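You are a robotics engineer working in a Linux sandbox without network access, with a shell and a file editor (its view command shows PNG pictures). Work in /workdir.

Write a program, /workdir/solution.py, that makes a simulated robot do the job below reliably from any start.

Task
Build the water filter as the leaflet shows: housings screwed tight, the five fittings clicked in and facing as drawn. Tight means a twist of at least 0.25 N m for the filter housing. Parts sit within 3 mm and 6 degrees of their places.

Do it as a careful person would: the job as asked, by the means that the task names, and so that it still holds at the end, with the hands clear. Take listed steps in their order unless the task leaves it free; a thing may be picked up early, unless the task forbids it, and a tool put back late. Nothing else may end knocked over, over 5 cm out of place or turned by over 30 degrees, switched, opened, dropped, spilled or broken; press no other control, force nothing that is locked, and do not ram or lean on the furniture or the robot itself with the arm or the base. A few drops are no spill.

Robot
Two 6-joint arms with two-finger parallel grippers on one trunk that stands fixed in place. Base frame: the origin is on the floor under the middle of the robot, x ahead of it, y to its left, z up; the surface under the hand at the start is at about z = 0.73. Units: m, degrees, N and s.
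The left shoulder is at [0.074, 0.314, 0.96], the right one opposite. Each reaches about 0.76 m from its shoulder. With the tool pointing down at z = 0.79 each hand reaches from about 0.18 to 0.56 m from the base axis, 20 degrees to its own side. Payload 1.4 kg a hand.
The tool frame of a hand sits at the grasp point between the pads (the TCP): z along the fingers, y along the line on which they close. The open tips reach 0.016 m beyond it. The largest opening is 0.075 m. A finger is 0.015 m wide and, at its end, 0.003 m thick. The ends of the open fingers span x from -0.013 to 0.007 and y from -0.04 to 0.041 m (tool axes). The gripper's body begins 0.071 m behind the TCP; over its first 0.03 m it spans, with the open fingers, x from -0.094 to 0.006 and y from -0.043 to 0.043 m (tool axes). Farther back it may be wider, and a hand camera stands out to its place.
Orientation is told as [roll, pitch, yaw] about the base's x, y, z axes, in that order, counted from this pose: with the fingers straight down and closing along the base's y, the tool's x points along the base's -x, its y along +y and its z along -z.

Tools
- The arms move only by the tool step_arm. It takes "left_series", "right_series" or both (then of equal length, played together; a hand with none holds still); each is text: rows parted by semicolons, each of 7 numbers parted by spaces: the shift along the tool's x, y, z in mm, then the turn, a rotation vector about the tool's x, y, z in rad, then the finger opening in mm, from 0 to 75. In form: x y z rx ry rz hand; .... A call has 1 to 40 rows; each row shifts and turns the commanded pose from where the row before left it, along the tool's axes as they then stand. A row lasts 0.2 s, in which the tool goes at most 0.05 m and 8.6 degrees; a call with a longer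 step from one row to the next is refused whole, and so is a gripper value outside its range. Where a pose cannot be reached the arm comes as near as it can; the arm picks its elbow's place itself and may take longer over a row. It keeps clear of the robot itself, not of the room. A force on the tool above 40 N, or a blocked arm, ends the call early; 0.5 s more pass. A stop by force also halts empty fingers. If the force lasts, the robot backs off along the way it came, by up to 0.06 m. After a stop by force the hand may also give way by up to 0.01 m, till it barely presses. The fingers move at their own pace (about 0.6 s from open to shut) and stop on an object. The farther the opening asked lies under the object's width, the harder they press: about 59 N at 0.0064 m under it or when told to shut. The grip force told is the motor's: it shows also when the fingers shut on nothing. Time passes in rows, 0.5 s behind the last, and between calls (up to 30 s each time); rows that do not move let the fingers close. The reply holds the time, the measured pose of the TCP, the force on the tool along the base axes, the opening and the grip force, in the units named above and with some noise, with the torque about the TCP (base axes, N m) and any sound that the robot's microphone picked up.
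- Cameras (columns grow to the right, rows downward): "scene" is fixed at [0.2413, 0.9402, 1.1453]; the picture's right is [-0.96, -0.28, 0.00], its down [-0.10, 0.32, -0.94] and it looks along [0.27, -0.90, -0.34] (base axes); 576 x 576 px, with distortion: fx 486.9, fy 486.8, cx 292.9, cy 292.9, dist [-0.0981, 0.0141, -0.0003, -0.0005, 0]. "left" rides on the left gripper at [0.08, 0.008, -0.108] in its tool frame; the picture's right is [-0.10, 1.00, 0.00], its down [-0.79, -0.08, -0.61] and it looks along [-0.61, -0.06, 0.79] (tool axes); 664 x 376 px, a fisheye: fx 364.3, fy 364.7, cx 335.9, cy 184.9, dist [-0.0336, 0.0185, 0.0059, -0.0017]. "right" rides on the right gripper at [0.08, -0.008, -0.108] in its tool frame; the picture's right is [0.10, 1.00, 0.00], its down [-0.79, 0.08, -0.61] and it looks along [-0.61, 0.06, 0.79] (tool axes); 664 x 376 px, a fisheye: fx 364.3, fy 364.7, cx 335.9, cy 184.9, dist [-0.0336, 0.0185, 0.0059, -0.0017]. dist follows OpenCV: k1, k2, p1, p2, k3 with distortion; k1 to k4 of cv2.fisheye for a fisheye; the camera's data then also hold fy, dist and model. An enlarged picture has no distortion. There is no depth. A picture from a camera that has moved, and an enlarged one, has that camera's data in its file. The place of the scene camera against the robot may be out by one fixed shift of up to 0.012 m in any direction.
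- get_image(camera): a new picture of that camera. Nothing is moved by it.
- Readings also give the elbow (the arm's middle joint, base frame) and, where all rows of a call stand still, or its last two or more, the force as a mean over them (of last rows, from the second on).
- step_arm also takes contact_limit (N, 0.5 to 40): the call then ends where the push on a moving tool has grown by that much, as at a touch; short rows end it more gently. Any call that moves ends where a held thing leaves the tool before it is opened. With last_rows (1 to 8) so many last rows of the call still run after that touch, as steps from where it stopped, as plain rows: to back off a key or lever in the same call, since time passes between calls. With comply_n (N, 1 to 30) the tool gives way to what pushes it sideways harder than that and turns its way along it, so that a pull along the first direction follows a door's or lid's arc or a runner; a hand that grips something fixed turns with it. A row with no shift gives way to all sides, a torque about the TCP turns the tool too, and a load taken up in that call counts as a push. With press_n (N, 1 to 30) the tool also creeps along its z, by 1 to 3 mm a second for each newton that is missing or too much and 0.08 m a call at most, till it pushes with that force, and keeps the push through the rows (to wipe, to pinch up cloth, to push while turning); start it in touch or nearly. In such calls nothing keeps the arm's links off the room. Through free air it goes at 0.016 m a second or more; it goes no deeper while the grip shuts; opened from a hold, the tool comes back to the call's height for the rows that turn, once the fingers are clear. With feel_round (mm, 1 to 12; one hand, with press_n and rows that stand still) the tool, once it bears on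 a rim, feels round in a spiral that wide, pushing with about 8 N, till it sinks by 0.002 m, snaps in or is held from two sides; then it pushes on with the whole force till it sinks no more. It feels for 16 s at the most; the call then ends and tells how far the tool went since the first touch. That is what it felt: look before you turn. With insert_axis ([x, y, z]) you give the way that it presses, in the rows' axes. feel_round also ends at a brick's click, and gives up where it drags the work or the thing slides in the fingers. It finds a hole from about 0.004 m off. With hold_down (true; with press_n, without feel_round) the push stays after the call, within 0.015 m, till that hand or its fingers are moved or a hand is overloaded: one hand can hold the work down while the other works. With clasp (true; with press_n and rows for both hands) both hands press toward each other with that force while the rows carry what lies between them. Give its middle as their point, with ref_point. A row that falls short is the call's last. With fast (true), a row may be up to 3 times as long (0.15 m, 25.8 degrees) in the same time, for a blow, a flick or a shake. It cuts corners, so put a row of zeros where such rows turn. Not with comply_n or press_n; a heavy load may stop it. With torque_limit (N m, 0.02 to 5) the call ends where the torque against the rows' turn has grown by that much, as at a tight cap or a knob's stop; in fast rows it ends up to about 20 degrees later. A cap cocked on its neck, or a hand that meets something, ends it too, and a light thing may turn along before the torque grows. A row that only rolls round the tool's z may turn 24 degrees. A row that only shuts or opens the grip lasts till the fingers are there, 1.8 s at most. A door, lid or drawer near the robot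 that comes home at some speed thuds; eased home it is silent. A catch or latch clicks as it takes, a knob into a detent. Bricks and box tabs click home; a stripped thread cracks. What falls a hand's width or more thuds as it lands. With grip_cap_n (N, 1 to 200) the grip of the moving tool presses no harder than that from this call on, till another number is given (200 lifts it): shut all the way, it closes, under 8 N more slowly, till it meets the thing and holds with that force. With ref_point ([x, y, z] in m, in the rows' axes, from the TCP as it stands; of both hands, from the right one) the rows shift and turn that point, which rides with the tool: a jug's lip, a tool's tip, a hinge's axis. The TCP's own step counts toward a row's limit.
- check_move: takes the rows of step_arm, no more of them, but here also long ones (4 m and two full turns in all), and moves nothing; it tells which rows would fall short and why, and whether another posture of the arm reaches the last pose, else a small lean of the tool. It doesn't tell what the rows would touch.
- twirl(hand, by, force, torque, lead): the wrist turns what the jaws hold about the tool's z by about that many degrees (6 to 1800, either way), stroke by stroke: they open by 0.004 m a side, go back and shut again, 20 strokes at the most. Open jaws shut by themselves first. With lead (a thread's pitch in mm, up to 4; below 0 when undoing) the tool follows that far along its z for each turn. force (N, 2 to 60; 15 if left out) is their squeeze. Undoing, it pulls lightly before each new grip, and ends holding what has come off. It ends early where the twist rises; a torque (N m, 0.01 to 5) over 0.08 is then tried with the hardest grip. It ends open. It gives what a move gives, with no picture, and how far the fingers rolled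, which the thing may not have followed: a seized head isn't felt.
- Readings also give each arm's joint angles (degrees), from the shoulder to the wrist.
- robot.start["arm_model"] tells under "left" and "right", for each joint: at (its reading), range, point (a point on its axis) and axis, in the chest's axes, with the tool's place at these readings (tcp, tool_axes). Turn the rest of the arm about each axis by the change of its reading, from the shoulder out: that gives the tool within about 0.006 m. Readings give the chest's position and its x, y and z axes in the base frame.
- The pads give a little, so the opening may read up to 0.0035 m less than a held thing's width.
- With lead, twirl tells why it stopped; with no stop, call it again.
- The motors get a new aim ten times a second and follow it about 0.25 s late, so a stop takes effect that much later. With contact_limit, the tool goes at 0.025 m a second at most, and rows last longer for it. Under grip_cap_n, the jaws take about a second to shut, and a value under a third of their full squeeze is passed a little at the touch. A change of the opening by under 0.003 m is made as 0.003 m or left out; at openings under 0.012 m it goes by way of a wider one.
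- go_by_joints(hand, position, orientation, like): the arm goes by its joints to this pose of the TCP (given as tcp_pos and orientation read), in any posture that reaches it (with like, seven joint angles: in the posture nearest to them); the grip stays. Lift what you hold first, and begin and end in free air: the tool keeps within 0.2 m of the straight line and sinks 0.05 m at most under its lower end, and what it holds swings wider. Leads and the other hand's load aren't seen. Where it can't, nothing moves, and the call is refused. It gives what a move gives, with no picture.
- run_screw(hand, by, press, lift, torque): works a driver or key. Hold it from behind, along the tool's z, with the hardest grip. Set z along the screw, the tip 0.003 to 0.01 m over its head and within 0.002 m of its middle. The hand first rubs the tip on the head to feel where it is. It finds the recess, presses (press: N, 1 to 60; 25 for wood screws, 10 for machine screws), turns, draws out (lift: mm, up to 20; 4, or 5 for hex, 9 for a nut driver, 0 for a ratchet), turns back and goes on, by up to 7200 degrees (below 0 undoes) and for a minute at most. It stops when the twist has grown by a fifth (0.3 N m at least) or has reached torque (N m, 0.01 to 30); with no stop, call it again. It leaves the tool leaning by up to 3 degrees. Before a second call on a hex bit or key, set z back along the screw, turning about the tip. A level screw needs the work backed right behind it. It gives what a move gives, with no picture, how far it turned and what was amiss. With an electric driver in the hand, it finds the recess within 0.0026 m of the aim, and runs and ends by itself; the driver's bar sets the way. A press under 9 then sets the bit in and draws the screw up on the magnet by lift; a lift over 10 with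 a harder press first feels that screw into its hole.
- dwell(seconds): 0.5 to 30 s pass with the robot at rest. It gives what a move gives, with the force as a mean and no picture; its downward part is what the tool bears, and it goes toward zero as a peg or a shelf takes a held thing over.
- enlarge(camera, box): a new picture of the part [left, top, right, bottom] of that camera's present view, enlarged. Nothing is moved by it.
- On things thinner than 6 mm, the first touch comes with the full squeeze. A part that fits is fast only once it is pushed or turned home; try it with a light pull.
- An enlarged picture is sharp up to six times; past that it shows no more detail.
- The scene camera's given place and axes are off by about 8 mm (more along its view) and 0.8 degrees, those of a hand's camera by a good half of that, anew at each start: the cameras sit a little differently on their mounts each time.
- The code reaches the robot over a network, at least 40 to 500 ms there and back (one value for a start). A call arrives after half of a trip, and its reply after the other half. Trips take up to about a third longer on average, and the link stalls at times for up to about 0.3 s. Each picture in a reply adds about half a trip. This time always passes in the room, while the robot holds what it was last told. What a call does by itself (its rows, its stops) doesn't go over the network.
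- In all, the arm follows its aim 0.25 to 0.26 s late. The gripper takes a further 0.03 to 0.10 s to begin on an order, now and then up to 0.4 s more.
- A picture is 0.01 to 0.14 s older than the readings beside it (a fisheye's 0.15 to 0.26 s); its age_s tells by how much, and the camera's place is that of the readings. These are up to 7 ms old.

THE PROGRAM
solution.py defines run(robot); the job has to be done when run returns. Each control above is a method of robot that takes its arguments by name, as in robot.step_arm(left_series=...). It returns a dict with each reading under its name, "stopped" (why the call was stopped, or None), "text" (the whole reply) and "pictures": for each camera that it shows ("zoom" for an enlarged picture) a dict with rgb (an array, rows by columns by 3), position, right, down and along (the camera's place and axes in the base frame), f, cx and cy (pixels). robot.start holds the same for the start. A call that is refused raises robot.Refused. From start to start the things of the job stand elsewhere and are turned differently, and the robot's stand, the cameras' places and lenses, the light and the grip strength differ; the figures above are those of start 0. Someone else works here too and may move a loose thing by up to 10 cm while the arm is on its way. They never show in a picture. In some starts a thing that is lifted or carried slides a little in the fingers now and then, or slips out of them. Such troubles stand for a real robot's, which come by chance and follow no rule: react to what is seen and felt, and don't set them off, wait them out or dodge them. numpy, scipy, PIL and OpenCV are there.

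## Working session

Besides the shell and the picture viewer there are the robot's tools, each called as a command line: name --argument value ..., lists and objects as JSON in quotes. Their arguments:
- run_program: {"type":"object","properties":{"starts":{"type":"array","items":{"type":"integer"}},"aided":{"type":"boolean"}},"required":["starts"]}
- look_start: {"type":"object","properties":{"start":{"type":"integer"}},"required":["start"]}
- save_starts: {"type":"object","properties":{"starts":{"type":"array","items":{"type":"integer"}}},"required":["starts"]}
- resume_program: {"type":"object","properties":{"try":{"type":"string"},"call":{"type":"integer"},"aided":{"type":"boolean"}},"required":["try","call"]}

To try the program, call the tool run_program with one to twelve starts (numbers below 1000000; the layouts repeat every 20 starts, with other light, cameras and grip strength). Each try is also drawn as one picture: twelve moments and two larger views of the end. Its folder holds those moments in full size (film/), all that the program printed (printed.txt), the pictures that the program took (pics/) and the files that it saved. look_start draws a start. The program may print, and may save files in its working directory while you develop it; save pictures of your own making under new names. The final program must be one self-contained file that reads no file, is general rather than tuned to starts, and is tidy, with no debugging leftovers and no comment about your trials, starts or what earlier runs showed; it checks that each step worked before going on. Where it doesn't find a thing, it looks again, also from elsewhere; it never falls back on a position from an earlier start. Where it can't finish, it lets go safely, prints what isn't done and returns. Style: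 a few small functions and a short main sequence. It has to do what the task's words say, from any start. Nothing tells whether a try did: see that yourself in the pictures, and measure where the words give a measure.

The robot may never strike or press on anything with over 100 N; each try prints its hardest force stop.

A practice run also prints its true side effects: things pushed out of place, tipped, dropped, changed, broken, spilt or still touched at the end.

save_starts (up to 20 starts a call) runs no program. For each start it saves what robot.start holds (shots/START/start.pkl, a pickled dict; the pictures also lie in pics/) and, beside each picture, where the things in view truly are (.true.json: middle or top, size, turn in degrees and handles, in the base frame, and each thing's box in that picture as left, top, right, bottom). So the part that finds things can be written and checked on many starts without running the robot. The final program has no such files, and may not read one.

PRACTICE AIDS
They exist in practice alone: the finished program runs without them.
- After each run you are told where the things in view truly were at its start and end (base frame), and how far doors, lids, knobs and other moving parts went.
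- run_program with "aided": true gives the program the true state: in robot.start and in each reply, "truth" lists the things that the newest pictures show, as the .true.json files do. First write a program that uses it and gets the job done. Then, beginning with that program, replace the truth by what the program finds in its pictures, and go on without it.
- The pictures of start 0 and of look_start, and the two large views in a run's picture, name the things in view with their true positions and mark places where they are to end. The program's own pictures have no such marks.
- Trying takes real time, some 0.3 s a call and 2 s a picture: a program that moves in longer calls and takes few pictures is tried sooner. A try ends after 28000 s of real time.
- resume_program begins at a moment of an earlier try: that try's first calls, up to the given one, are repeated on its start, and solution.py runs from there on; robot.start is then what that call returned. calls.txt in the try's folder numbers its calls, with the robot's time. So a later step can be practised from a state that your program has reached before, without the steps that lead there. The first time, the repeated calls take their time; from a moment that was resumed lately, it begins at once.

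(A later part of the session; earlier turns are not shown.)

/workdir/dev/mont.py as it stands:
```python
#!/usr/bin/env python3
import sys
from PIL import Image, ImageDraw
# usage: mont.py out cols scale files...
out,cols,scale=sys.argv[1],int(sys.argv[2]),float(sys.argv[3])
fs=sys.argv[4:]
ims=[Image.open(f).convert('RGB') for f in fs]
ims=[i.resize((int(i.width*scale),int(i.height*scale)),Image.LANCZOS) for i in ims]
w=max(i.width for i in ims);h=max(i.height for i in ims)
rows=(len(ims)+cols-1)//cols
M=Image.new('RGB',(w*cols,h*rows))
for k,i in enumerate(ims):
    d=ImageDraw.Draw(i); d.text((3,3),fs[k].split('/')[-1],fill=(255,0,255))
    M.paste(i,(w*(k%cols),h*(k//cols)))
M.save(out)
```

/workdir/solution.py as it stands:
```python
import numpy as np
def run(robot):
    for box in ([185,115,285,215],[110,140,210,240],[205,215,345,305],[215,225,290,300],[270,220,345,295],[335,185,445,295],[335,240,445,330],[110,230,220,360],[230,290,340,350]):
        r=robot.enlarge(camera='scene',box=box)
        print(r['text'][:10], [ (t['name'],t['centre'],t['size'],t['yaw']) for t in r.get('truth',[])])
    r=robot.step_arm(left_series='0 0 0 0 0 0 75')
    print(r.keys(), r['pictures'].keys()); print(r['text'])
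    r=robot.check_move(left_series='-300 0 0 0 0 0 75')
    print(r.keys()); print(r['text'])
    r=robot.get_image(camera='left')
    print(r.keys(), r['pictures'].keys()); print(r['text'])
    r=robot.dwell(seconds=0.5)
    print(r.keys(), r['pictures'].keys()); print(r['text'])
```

View /tmp/m.png

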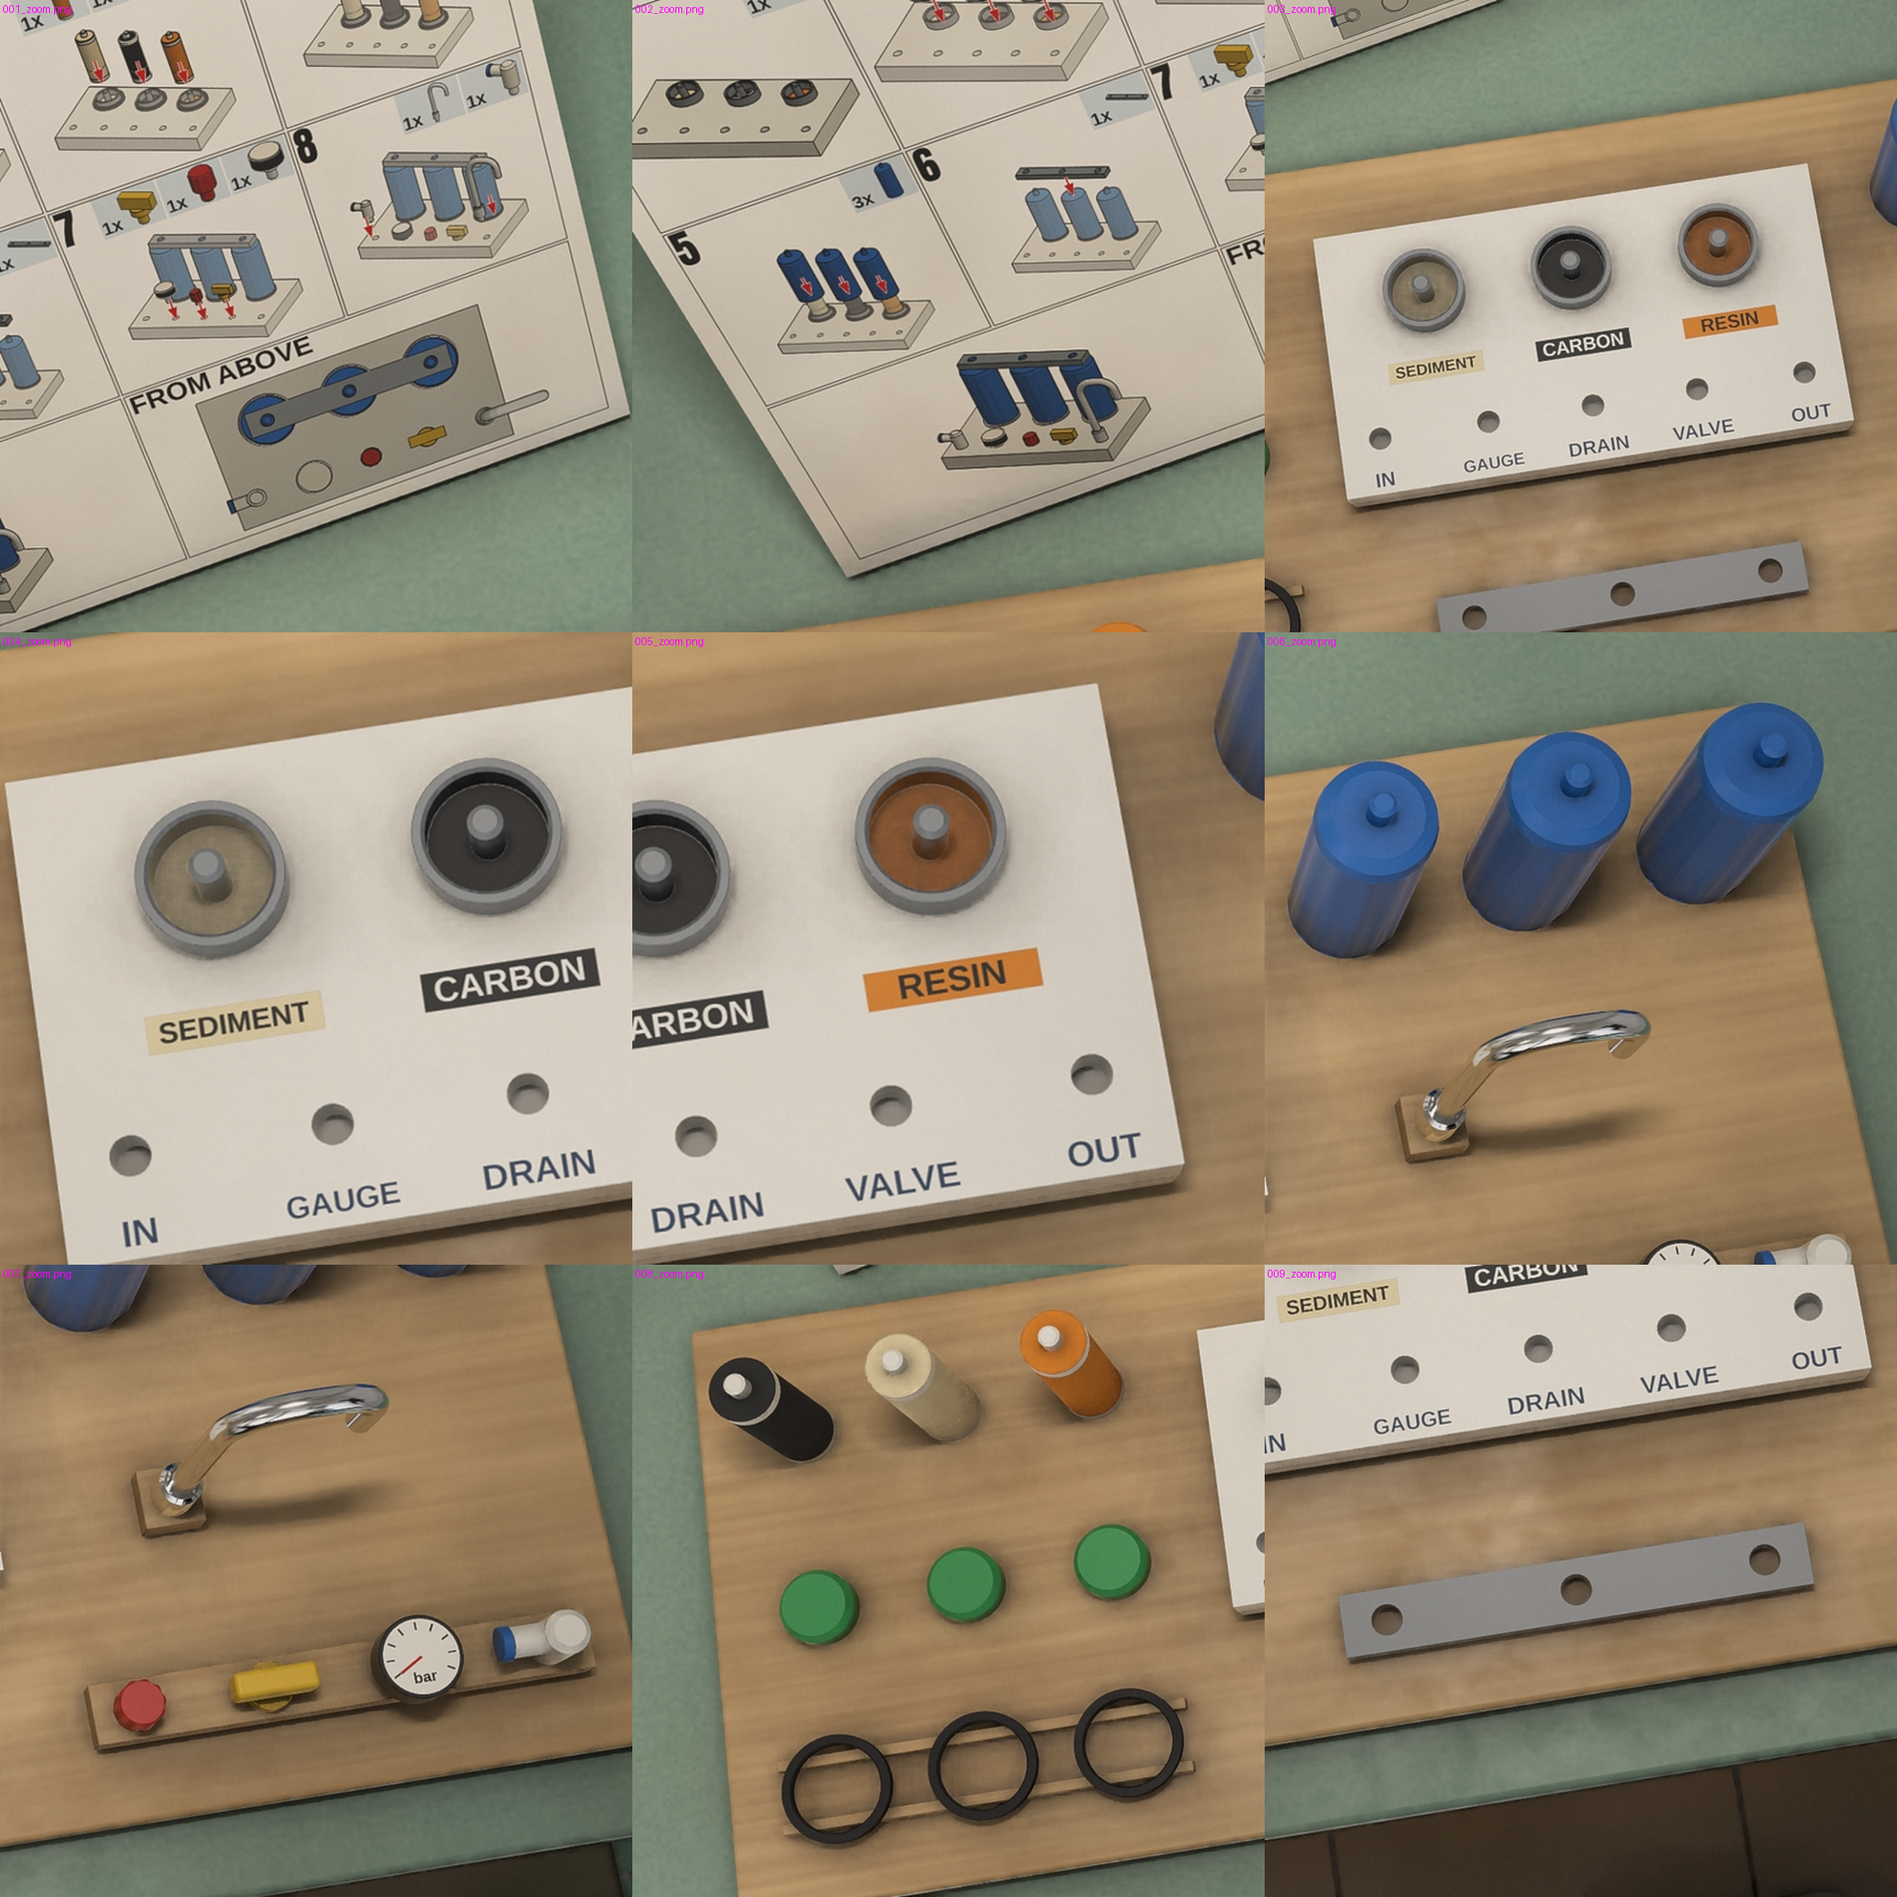

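```bash
mkdir -p /workdir/dev && cd /workdir
cat > /tmp/g.py <<'E'
import json,numpy as np
from scipy.optimize import least_squares
from scipy.spatial.transform import Rotation as Ro
def cam(run,k):
    j=json.load(open(f'/workdir/runs/{run}/pics/{k:03d}_zoom.json'));return j
def ray(j,uv,dx):
    R=np.array([j['right'],j['down'],j['along']]).T
    R=Ro.from_rotvec(dx[:3]).as_matrix()@R
    return np.array(j['position'])+dx[3:], R@np.array([(uv[0]-j['cx'])/j['f'],(uv[1]-j['cy'])/j['f'],1])
def m(k,x,y): return (x%633)/1.1,(y%633)/1.1
A='004_start10';B='003_start16'
knownA=[(8,819,1607,(.495,.425,.76)),(8,966,1584,(.495,.345,.76)),(8,1112,1561,(.495,.265,.76)),(8,735,1385,(.595,.425,.847)),(8,892,1361,(.595,.345,.847)),(8,1049,1337,(.595,.265,.847)),
(9,1388,1621,(.38,.14,.757)),(9,1577,1591,(.38,.055,.757)),(9,1766,1561,(.38,-.03,.757)),(6,1385,805,(.595,-.155,.877)),(6,1581,776,(.595,-.24,.877)),(6,1775,745,(.595,-.325,.877)),(7,419,1657,(.385,-.265,.785))]
knownB=[(8,377,682,(.595,.265,.847)),(8,184,750,(.595,.345,.847)),(8,437,1103,(.495,.345,.76)),(9,790,832,(.495,.265,.76)),(9,1016,916,(.395,.267,.758)),(9,871,1017,(.395,.345,.758)),(6,1149,517,(.38,.14,.757)),(7,1416,590,(.38,-.03,.757)),(7,1636,364,(.385,-.265,.785)),(10,1351,799,(.595,-.155,.877)),(10,1458,767,(.595,-.24,.877)),(10,1553,737,(.595,-.325,.877))]
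def cal(run,kn):
    def f(dx):
        o=[]
        for k,x,y,P in kn:
            c,d=ray(cam(run,k),m(k,x,y),dx);d/=np.linalg.norm(d);v=np.array(P)-c;o+=list(v-d*(v@d))
        return np.r_[o,dx*0.01]
    s=least_squares(f,np.zeros(6));print(np.round(s.x,4),np.abs(s.fun).max());return s.x
a=cal(A,knownA);b=cal(B,knownB)
def tri(n,pa,pb):
    M=np.zeros((3,3));r=np.zeros(3)
    for run,dx,p in((A,a,pa),(B,b,pb)):
        c,d=ray(cam(run,p[0]),m(*p),dx);d/=np.linalg.norm(d);Q=np.eye(3)-np.outer(d,d);M+=Q;r+=Q@c
    print(n,np.round(np.linalg.solve(M,r),4))
tri('corner near left',(3,1349,499),(6,876,472));tri('near right',(3,1855,421),(6,1250,259));tri('far right',(3,1809,164),(6,975,188))
for n,pa,pb in zip('IN GA DR VA OUT'.split(),[(1381,439),(1490,422),(1594,406),(1698,390),(1806,373)],[(838,433),(934,382),(1017,337),(1092,297),(1163,259)]): tri(n,(3,*pa),(6,*pb))
for pa,pb in zip([(1425,289),(1572,265),(1720,243)],[(728,325),(855,268),(966,220)]): tri('collar',(3,*pa),(6,*pb))
tri('spigot',(4,205,863),(6,728,297));tri('spigot',(5,931,821),(6,966,196))
tri('valve top',(7,275,1680),(7,1580,398));tri('tap base',(7,180,1490),(7,1341,376));tri('tap top',(7,305,1410),(7,1403,100));tri('spout',(7,358,1425),(7,1417,186));tri('elbowtop',(7,569,1632),(7,1689,313))
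def onz(n,p,z):
    c,d=ray(cam(A,p[0]),m(*p),a);print(n,np.round(c+d*(z-c[2])/d[2],4))
onz('board far left',(8,694,1333),.745);onz('board right',(7,552,1268),.745);onz('board near',(9,1267,1745),.745);onz('farleft base',(3,1315,239),.769)
for p in[(7,86,1689),(7,95,1750),(7,595,1670)]:onz('rack',p,.759)
E
python3 /tmp/g.py
```

```text
[ 0.006   0.0093 -0.0001  0.0031 -0.0026 -0.003 ] 0.0008874346255754451
[-0.005   0.0131  0.0001  0.0019 -0.0065  0.0136] 0.0004702194702150275
corner near left [0.4552 0.1995 0.7765]
near right [ 0.4551 -0.0896  0.7755]
far right [ 0.6044 -0.0904  0.7821]
IN [0.487  0.1774 0.7755]
GA [0.4872 0.115  0.7751]
DR [0.487  0.0553 0.7753]
VA [ 0.4869 -0.0046  0.7753]
OUT [ 0.4868 -0.067   0.7753]
collar [0.5668 0.1399 0.7881]
collar [0.5672 0.0551 0.7883]
collar [ 0.567  -0.0302  0.7877]
spigot [0.5672 0.14   0.7998]
spigot [ 0.5672 -0.03    0.7989]
valve top [ 0.3854 -0.1996  0.7856]
tap base [ 0.4782 -0.1743  0.7842]
tap top [ 0.4767 -0.2084  0.8959]
spout [ 0.4789 -0.2399  0.8533]
elbowtop [ 0.3851 -0.3304  0.7925]
board far left [0.6642 0.484  0.745 ]
board right [ 0.5643 -0.3773  0.745 ]
board near [0.3351 0.2023 0.745 ]
farleft base [0.6122 0.2006 0.769 ]
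rack [ 0.3983 -0.1201  0.759 ]
rack [ 0.3701 -0.1191  0.759 ]
rack [ 0.3703 -0.3502  0.759 ]
```

```bash
cd /workdir
cat > dev/base.py <<'E'
import pickle, time
import numpy as np
from scipy.spatial.transform import Rotation as Ro
R0=np.diag([-1.,1,-1])
def T(R,p):
    M=np.eye(4);M[:3,:3]=R;M[:3,3]=p;return M
def pose(p,lean=0,head=0,spin=0):
    R=Ro.from_euler('ZYZ',[head,-lean,spin],degrees=True).as_matrix()@R0
    return T(R,p)
def read(r,h):
    return T(Ro.from_euler('xyz',r[h+'_orientation'],degrees=True).as_matrix()@R0,r[h+'_tcp_pos'])
def rows(A,B,w,step=0.03,ang=6,n=None):
    d=B[:3,3]-A[:3,3];rv=Ro.from_matrix(A[:3,:3].T@B[:3,:3]).as_rotvec()
    n=n or int(max(1,np.ceil(np.linalg.norm(d)/step),np.ceil(np.degrees(np.linalg.norm(rv))/ang)))
    out=[]
    for i in range(n):
        R=A[:3,:3]@Ro.from_rotvec(rv*i/n).as_matrix()
        out.append(' '.join('%.3f'%v for v in R.T@d/n*1000)+' '+' '.join('%.6f'%v for v in rv/n)+' %.2f'%w)
    return out
def diff(A,B):
    return np.r_[(B[:3,3]-A[:3,3])*1000,np.degrees(Ro.from_matrix(B[:3,:3]@A[:3,:3].T).as_rotvec())]
np.set_printoptions(precision=2,suppress=True,linewidth=200)
E
cat > dev/e1.py <<'E'
def run(robot):
    log=[]
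    cmd={h:read(robot.start,h) for h in('left','right')}
    def go(h,B,w=75,pic=False,tag='',**kw):
        rr=rows(cmd[h],B,w,**kw)
        r=robot.step_arm(**{h+'_series':';'.join(rr)})
        cmd[h]=B
        print(h[0],tag,'%.1f'%r['clock'],diff(B,read(r,h)),np.array(r[h+'_ft_force']),np.array(r[h+'_moment']),r['stopped'] or '', [k for k in r if 'short' in k or 'note' in k])
        e=dict(h=h,cmd=B,r={k:v for k,v in r.items() if k!='truth'},tag=tag,w=w)
        if pic:
            e['pic']=robot.get_image(camera=h)['pictures'][h]
        log.append(e)
        return r
    h='left'
    go(h,pose([.40,.25,.95],20,0),tag='a')
    P=pose([.50,.14,.88],25,-15)
    go(h,P,pic=True,tag='b')
    go(h,P,tag='still');go(h,P,tag='still')
    for ax in range(3):
        for s in (1,1,1,1,1,-1,-1,-1,-1,-1,-1,-1,-1,-1,-1,1,1,1,1,1):
            P=P.copy();P[ax,3]+=s*0.002
            go(h,P,tag='ax%d %+d'%(ax,s))
    for p,l,hd,sp,w in [([.567,.14,.83],25,-15,0,75),([.567,.055,.83],25,-25,0,57),([.567,-.03,.83],30,-30,0,34),([.567,.055,.90],30,-25,0,20),([.567,.055,.90],30,-25,30,0),([.567,.055,.90],30,-25,-30,75),([.487,.115,.82],10,0,0,75),([.45,.2,.95],0,0,0,75),([.395,.345,.80],25,0,0,75),([.495,.345,.80],25,0,0,75),([.50,.345,.9],25,0,0,75),([.595,.345,.88],25,0,0,75),([.35,.35,1.0],0,0,0,75)]:
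        go(h,pose(p,l,hd,sp),w,pic=True,tag='v')
    h='right'
    for p,l,hd,sp,w in [([.40,-.3,.98],10,0,0,75),([.385,-.26,.83],0,0,0,75),([.385,-.26,.83],0,0,80,75),([.40,-.2,.95],15,0,0,75),([.5,-.24,.95],30,0,0,75),([.595,-.24,.92],30,0,0,75),([.5,-.1,.97],30,20,0,75),([.567,-.03,.90],30,25,0,75),([.487,-.0,.83],10,25,0,75),([.38,.055,.82],10,25,0,75),([.35,-.1,1.0],10,0,0,75)]:
        go(h,pose(p,l,hd,sp),w,pic=True,tag='v')
    pickle.dump(dict(log=log,start=robot.start),open('log.pkl','wb'))
E
cat dev/base.py dev/e1.py > solution.py
```

```text
(no output)
```

run_program --starts '[0]'

```text
start 0: the program ran to its end; ended at 108 s after 113 calls; force stops 0; side effects: none; picture: runs/005_start0/film.png
truly, at the start (base frame, m): sealing ring middle [0.395, 0.267, 0.755], turned -90.0 degrees; sediment cartridge middle [0.595, 0.345, 0.796], turned -90.0 degrees; centring cap middle [0.495, 0.265, 0.752], turned -90.0 degrees; sealing ring middle [0.395, 0.345, 0.755], turned -90.0 degrees; carbon cartridge middle [0.595, 0.425, 0.796], turned -90.0 degrees; centring cap middle [0.495, 0.345, 0.752], turned -90.0 degrees; sealing ring middle [0.395, 0.423, 0.755], turned -90.0 degrees; resin cartridge middle [0.595, 0.265, 0.796], turned -90.0 degrees; centring cap middle [0.495, 0.425, 0.752], turned -90.0 degrees; top brace middle [0.38, 0.055, 0.751], turned -90.0 degrees; filter housing middle [0.595, -0.155, 0.811], turned -90.0 degrees; filter housing middle [0.595, -0.24, 0.811], turned -90.0 degrees; filter housing middle [0.595, -0.325, 0.811], turned -90.0 degrees; inlet elbow middle [0.385, -0.32, 0.77], turned -90.0 degrees; pressure gauge middle [0.385, -0.265, 0.766], turned -90.0 degrees; drain stopper middle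 [0.385, -0.14, 0.763], turned -90.0 degrees
truly, at the end (base frame, m): sealing ring middle [0.395, 0.267, 0.755], turned -90.0 degrees; sediment cartridge middle [0.595, 0.345, 0.796], turned -90.0 degrees; centring cap middle [0.495, 0.265, 0.752], turned -90.0 degrees; sealing ring middle [0.395, 0.345, 0.755], turned -90.0 degrees; carbon cartridge middle [0.595, 0.425, 0.796], turned -90.0 degrees; centring cap middle [0.495, 0.345, 0.752], turned -90.0 degrees; sealing ring middle [0.395, 0.423, 0.755], turned -90.0 degrees; resin cartridge middle [0.595, 0.265, 0.796], turned -90.0 degrees; centring cap middle [0.495, 0.425, 0.752], turned -90.0 degrees; top brace middle [0.38, 0.055, 0.751], turned -90.0 degrees; filter housing middle [0.595, -0.155, 0.811], turned -90.0 degrees; filter housing middle [0.595, -0.24, 0.811], turned -90.0 degrees; filter housing middle [0.595, -0.325, 0.811], turned -90.0 degrees; inlet elbow middle [0.385, -0.32, 0.77], turned -90.0 degrees; pressure gauge middle [0.385, -0.265, 0.766], turned -90.0 degrees; drain stopper middle [0.385, -0.14, 0.763], turned -90.0 degrees
.4  0.4] [-0.03 -0.01  0.03]  []
l ax2 +1 54.7 [ 0.4  -2.9   2.6  -0.33 -0.53 -0.09] [ 1.2  0.2 -0.5] [-0.02 -0.01  0.01]  []
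l ax2 +1 55.5 [-0.8  -2.    0.   -0.23 -0.15 -0.08] [-3.3  1.2 -0.9] [-0.04 -0.03 -0.03]  []
l ax2 +1 56.3 [-1.7  -1.9  -1.8  -0.18  0.05 -0.08] [-2.3 -0.2 -1.2] [ 0.   -0.04  0.03]  []
l ax2 +1 57.2 [-3.   -1.8  -3.8  -0.01  0.31 -0.04] [-5.   2.7 -2.3] [-0.04 -0.05 -0.01]  []
l v 58.4 [-2.   -2.2   4.4  -0.07 -0.6   0.04] [-9.2  2.3 -1. ] [-0.01 -0.04  0.05]  []
l v 59.9 [ 0.6   1.3   5.1  -0.29 -0.64  0.7 ] [-13.7   6.3  -1.2] [ 0.   -0.09  0.  ]  []
l v 61.4 [ 1.2  -0.4   7.2  -0.55 -0.61 -0.3 ] [-1.8  1.9  0.1] [-0.04 -0.01 -0.07]  []
l v 63.0 [ 1.1  -3.8  -5.9   0.16 -0.07  0.  ] [10.3 -6.2  1.9] [ 0.  -0.1  0.1]  []
l v 64.9 [-2.4  -1.7  -7.8   0.89  0.79 -0.52] [ 7.8 -4.   1.3] [ 0.04  0.04 -0.03]  []
l v 67.7 [ 0.5   1.2  -4.6  -0.24  0.7   0.24] [-1.6  0.  -0.3] [-0.04  0.01  0.06]  []
l v 70.5 [ 2.   -1.9  -2.5   0.39 -0.4  -0.83] [ 6.3 -4.2  0. ] [ 0.05  0.   -0.09]  []
l v 72.6 [-1.5  -0.8  -8.8   0.7   1.   -0.11] [ 0.8 -0.3 -1.7] [ 0.03 -0.03  0.06]  []
l v 75.0 [ 1.2  -1.8  -0.6   0.18  0.5  -0.02] [ 2.8  0.  -0.9] [0.04 0.07 0.09]  []
l v 76.7 [-0.5  1.2  3.1 -0.  -0.5 -0.3] [-7.  -0.1  0.8] [-0.01 -0.07 -0.07]  []
l v 78.3 [-2.9   0.8  -9.7  -0.18  1.1  -0.28] [-4.3  0.1 -3.1] [ 0.01 -0.1  -0.06]  []
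l v 80.0 [-1.2   0.9   3.4  -0.09 -0.5  -0.24] [-12.7  -0.5  -2.1] [-0.01 -0.04 -0.06]  []
l v 82.8 [ 4.5 -2.  -2.3 -0.4 -0.3 -0. ] [ 0.2 -0.3 -0.4] [-0.07 -0.07  0.05]  []
r v 85.0 [-3.   -1.2   0.3   0.2   0.3  -0.17] [ 0.6 -0.9  1.3] [0.06 0.03 0.08]  []
r v 87.0 [14.9  -1.   17.7   0.89 -3.9  -0.17] [-0.8 -1.8  8.2] [ 0.26 -0.4   0.  ]  []
r v 90.7 [ 17.7  -19.4    6.    -2.59  -4.23  -5.33] [ 6.1 -4.9  3.5] [ 0.61 -0.17 -0.48]  []
r v 94.5 [-1.1 -1.1 -7.1 -0.   0.9  0.2] [-0.9 -2.5 -2.8] [ 0.05 -0.05  0.11]  []
r v 96.1 [-4.4   1.6  -0.1  -0.09  0.5  -0.15] [-4.4 -0.2  0.1] [-0.01  0.07 -0.05]  []
r v 97.8 [-0.7  2.1  3.9 -0.  -0.7 -0.3] [-9.7 -0.7 -2.4] [-0.04 -0.09 -0.04]  []
r v 99.8 [ 3.7  -2.1  -7.2  -0.17  0.47 -0.9 ] [4.5 1.6 0.3] [ 0.01 -0.07 -0.04]  []
r v 101.5 [ 1.1  -4.4   1.5   0.24 -0.33 -1.05] [-11.   -5.5  -2.9] [ 0.03 -0.05 -0.06]  []
r v 103.1 [ 5.7  -1.    8.9   0.77 -1.41  0.02] [-3.3 -2.2  0. ] [ 0.03 -0.04  0.07]  []
r v 104.9 [-0.8  -3.6  -7.3  -0.99  1.19  0.14] [ 6.8  7.8 -0.3] [-0.02  0.03  0.06]  []
r v 107.3 [-0.4   0.5  -7.4  -0.5   1.    0.62] [-1.4  0.2 -3.2] [ 0.03 -0.02  0.04]  []
```

```bash
cd /workdir; head -26 runs/005_start0/printed.txt; sed -n 45,56p runs/005_start0/printed.txt; ls runs/005_start0 | head; dev/mont.py /tmp/m.png 3 1.0 $(ls runs/005_start0/pics/*_left.png | sed -n '2,13p')
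```

```text
l a 2.8 [-4.9  1.  -0.5  0.   0.7  0. ] [-6.2  2.2 -2.9] [-0.01  0.05 -0.08]  []
l b 4.7 [-3.1   3.5   1.1   0.16  0.27  0.74] [-7.1  2.5 -0.8] [0.04 0.04 0.05]  []
l still 5.7 [-3.2   3.1   1.2   0.14  0.17  0.64] [-4.4  2.8 -1.1] [0.01 0.06 0.02]  []
l still 6.6 [-3.1   3.    1.2   0.14  0.17  0.64] [-4.9  1.4 -1.2] [0.   0.04 0.04]  []
l ax0 +1 7.4 [-2.6   2.2   1.4   0.09 -0.02  0.54] [-6.1  1.5 -1.3] [-0.05 -0.04  0.05]  []
l ax0 +1 8.3 [-1.5   1.5   2.5   0.1  -0.34  0.58] [-6.7  2.4 -1.6] [ 0.01 -0.01  0.04]  []
l ax0 +1 9.1 [-0.4   0.8   2.1   0.05 -0.53  0.49] [-5.5  1.9 -1. ] [-0.05 -0.04  0.05]  []
l ax0 +1 9.9 [-0.2   0.6   2.5   0.02 -0.63  0.49] [-5.6  1.5 -0.2] [ 0.04 -0.05  0.05]  []
l ax0 +1 10.8 [ 0.2   0.7   3.1  -0.   -0.72  0.49] [-2.2 -0.1 -0.6] [ 0.03 -0.06  0.07]  []
l ax0 -1 11.6 [ 1.8  -0.6   3.   -0.   -0.72  0.39] [-1.3  0.7  0.4] [ 0.06 -0.03  0.04]  []
l ax0 -1 12.4 [ 2.   -0.1   1.3   0.07 -0.43  0.39] [ 2.5 -0.2  0.9] [ 0.04 -0.01  0.06]  []
l ax0 -1 13.3 [ 2.6  -0.3   0.4   0.04 -0.22  0.24] [ 3.2 -0.4  1. ] [ 0.01 -0.02  0.02]  []
l ax0 -1 14.1 [ 0.8   0.6  -3.5   0.3   0.44  0.28] [ 5.8 -1.9  0.9] [ 0.05  0.06 -0.04]  []
l ax0 -1 14.9 [ 0.3   1.4  -5.    0.38  0.73  0.18] [ 5.2 -1.3 -0.2] [ 0.04  0.03 -0.03]  []
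l ax0 -1 15.8 [ 0.5   1.9  -4.7   0.36  0.63  0.18] [ 5.9 -1.9  0.4] [0.04 0.02 0.03]  []
l ax0 -1 16.6 [ 0.3   2.2  -4.8   0.38  0.73  0.18] [ 5.6 -1.5  0.3] [0.05 0.02 0.03]  []
l ax0 -1 17.5 [ 0.3   2.5  -5.2   0.47  0.7   0.12] [ 5.6 -1.5  0.6] [ 0.07  0.04 -0.01]  []
l ax0 -1 18.3 [ 0.3   3.1  -4.9   0.38  0.73  0.08] [ 5.3 -2.2  0.4] [ 0.06  0.07 -0.01]  []
l ax0 -1 19.1 [ 0.7   2.2  -4.8   0.38  0.73 -0.12] [ 4.4 -0.9  0.1] [ 0.07  0.04 -0.02]  []
l ax0 +1 20.0 [-1.3   2.2  -4.9   0.38  0.73 -0.12] [ 3.6 -1.7 -0.2] [ 0.05  0.03 -0.01]  []
l ax0 +1 20.8 [-3.2   2.4  -5.    0.38  0.73 -0.02] [ 0.3 -0.3 -0.7] [0.03 0.02 0.02]  []
l ax0 +1 21.7 [-3.2   2.   -2.9   0.31  0.44 -0.02] [-3.5  1.  -1.5] [0.06 0.   0.03]  []
l ax0 +1 22.5 [-1.5   0.7   0.8   0.04 -0.22  0.04] [-3.5  1.5 -0.4] [ 0.01 -0.03  0.02]  []
l ax0 +1 23.3 [-1.    0.4   2.   -0.04 -0.51  0.04] [-5.1  1.2 -0.1] [ 0.   -0.06  0.02]  []
l ax1 +1 24.3 [-0.6  -0.7   2.2  -0.04 -0.51  0.14] [-1.1  0.2 -0.4] [ 0.02 -0.03  0.06]  []
l ax1 +1 25.1 [-0.4  -2.2   2.2  -0.04 -0.51  0.04] [-2.   0.3  0.2] [ 0.01 -0.01  0.02]  []
l ax2 +1 41.0 [ 0.8  -3.6   0.1  -0.25 -0.24 -0.08] [ 2.  -0.5  0.9] [-0.04  0.01  0.  ]  []
l ax2 +1 41.9 [ 0.   -3.2  -1.8  -0.2  -0.05 -0.08] [ 1.9 -2.3  0.2] [-0.05 -0.02  0.04]  []
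l ax2 +1 42.7 [-1.   -2.3  -4.1  -0.12  0.24 -0.08] [-0.3 -0.3 -1.4] [-0.02 -0.06  0.03]  []
l ax2 +1 43.5 [-2.1  -2.1  -6.5   0.02  0.41 -0.04] [-0.1 -0.1 -1.3] [-0.02 -0.01  0.02]  []
l ax2 +1 44.4 [-3.6  -1.6  -8.5   0.12  0.8  -0.04] [-0.4  0.  -2. ] [-0.04 -0.03  0.01]  []
l ax2 -1 45.4 [-3.6  -1.9  -6.3   0.12  0.8  -0.14] [ 3.2 -1.9 -0.9] [-0.01  0.03  0.01]  []
l ax2 -1 46.3 [-3.4  -1.5  -4.5   0.12  0.8  -0.04] [-0.9 -1.2 -1. ] [-0.01  0.02  0.02]  []
l ax2 -1 47.1 [-2.7  -1.7  -2.5   0.09  0.7  -0.04] [-0.5 -0.7 -0.4] [0.   0.03 0.04]  []
l ax2 -1 48.0 [-1.1  -2.1  -0.2  -0.04  0.22 -0.04] [ 2.9 -1.4  2.6] [0.   0.08 0.05]  []
l ax2 -1 48.8 [-0.3  -2.7   1.4  -0.18  0.05 -0.08] [ 2.5 -0.5  0.1] [0.03 0.02 0.04]  []
l ax2 -1 49.6 [ 0.   -2.5   3.1  -0.2  -0.05 -0.08] [ 2.1 -1.1  0.5] [0.   0.05 0.05]  []
l ax2 -1 50.5 [-0.1  -2.5   3.2  -0.23 -0.15 -0.08] [ 1.8 -0.3  1. ] [0.04 0.06 0.02]  []
calls.txt
film
film.png
log.pkl
pics
printed.txt
solution.py
```

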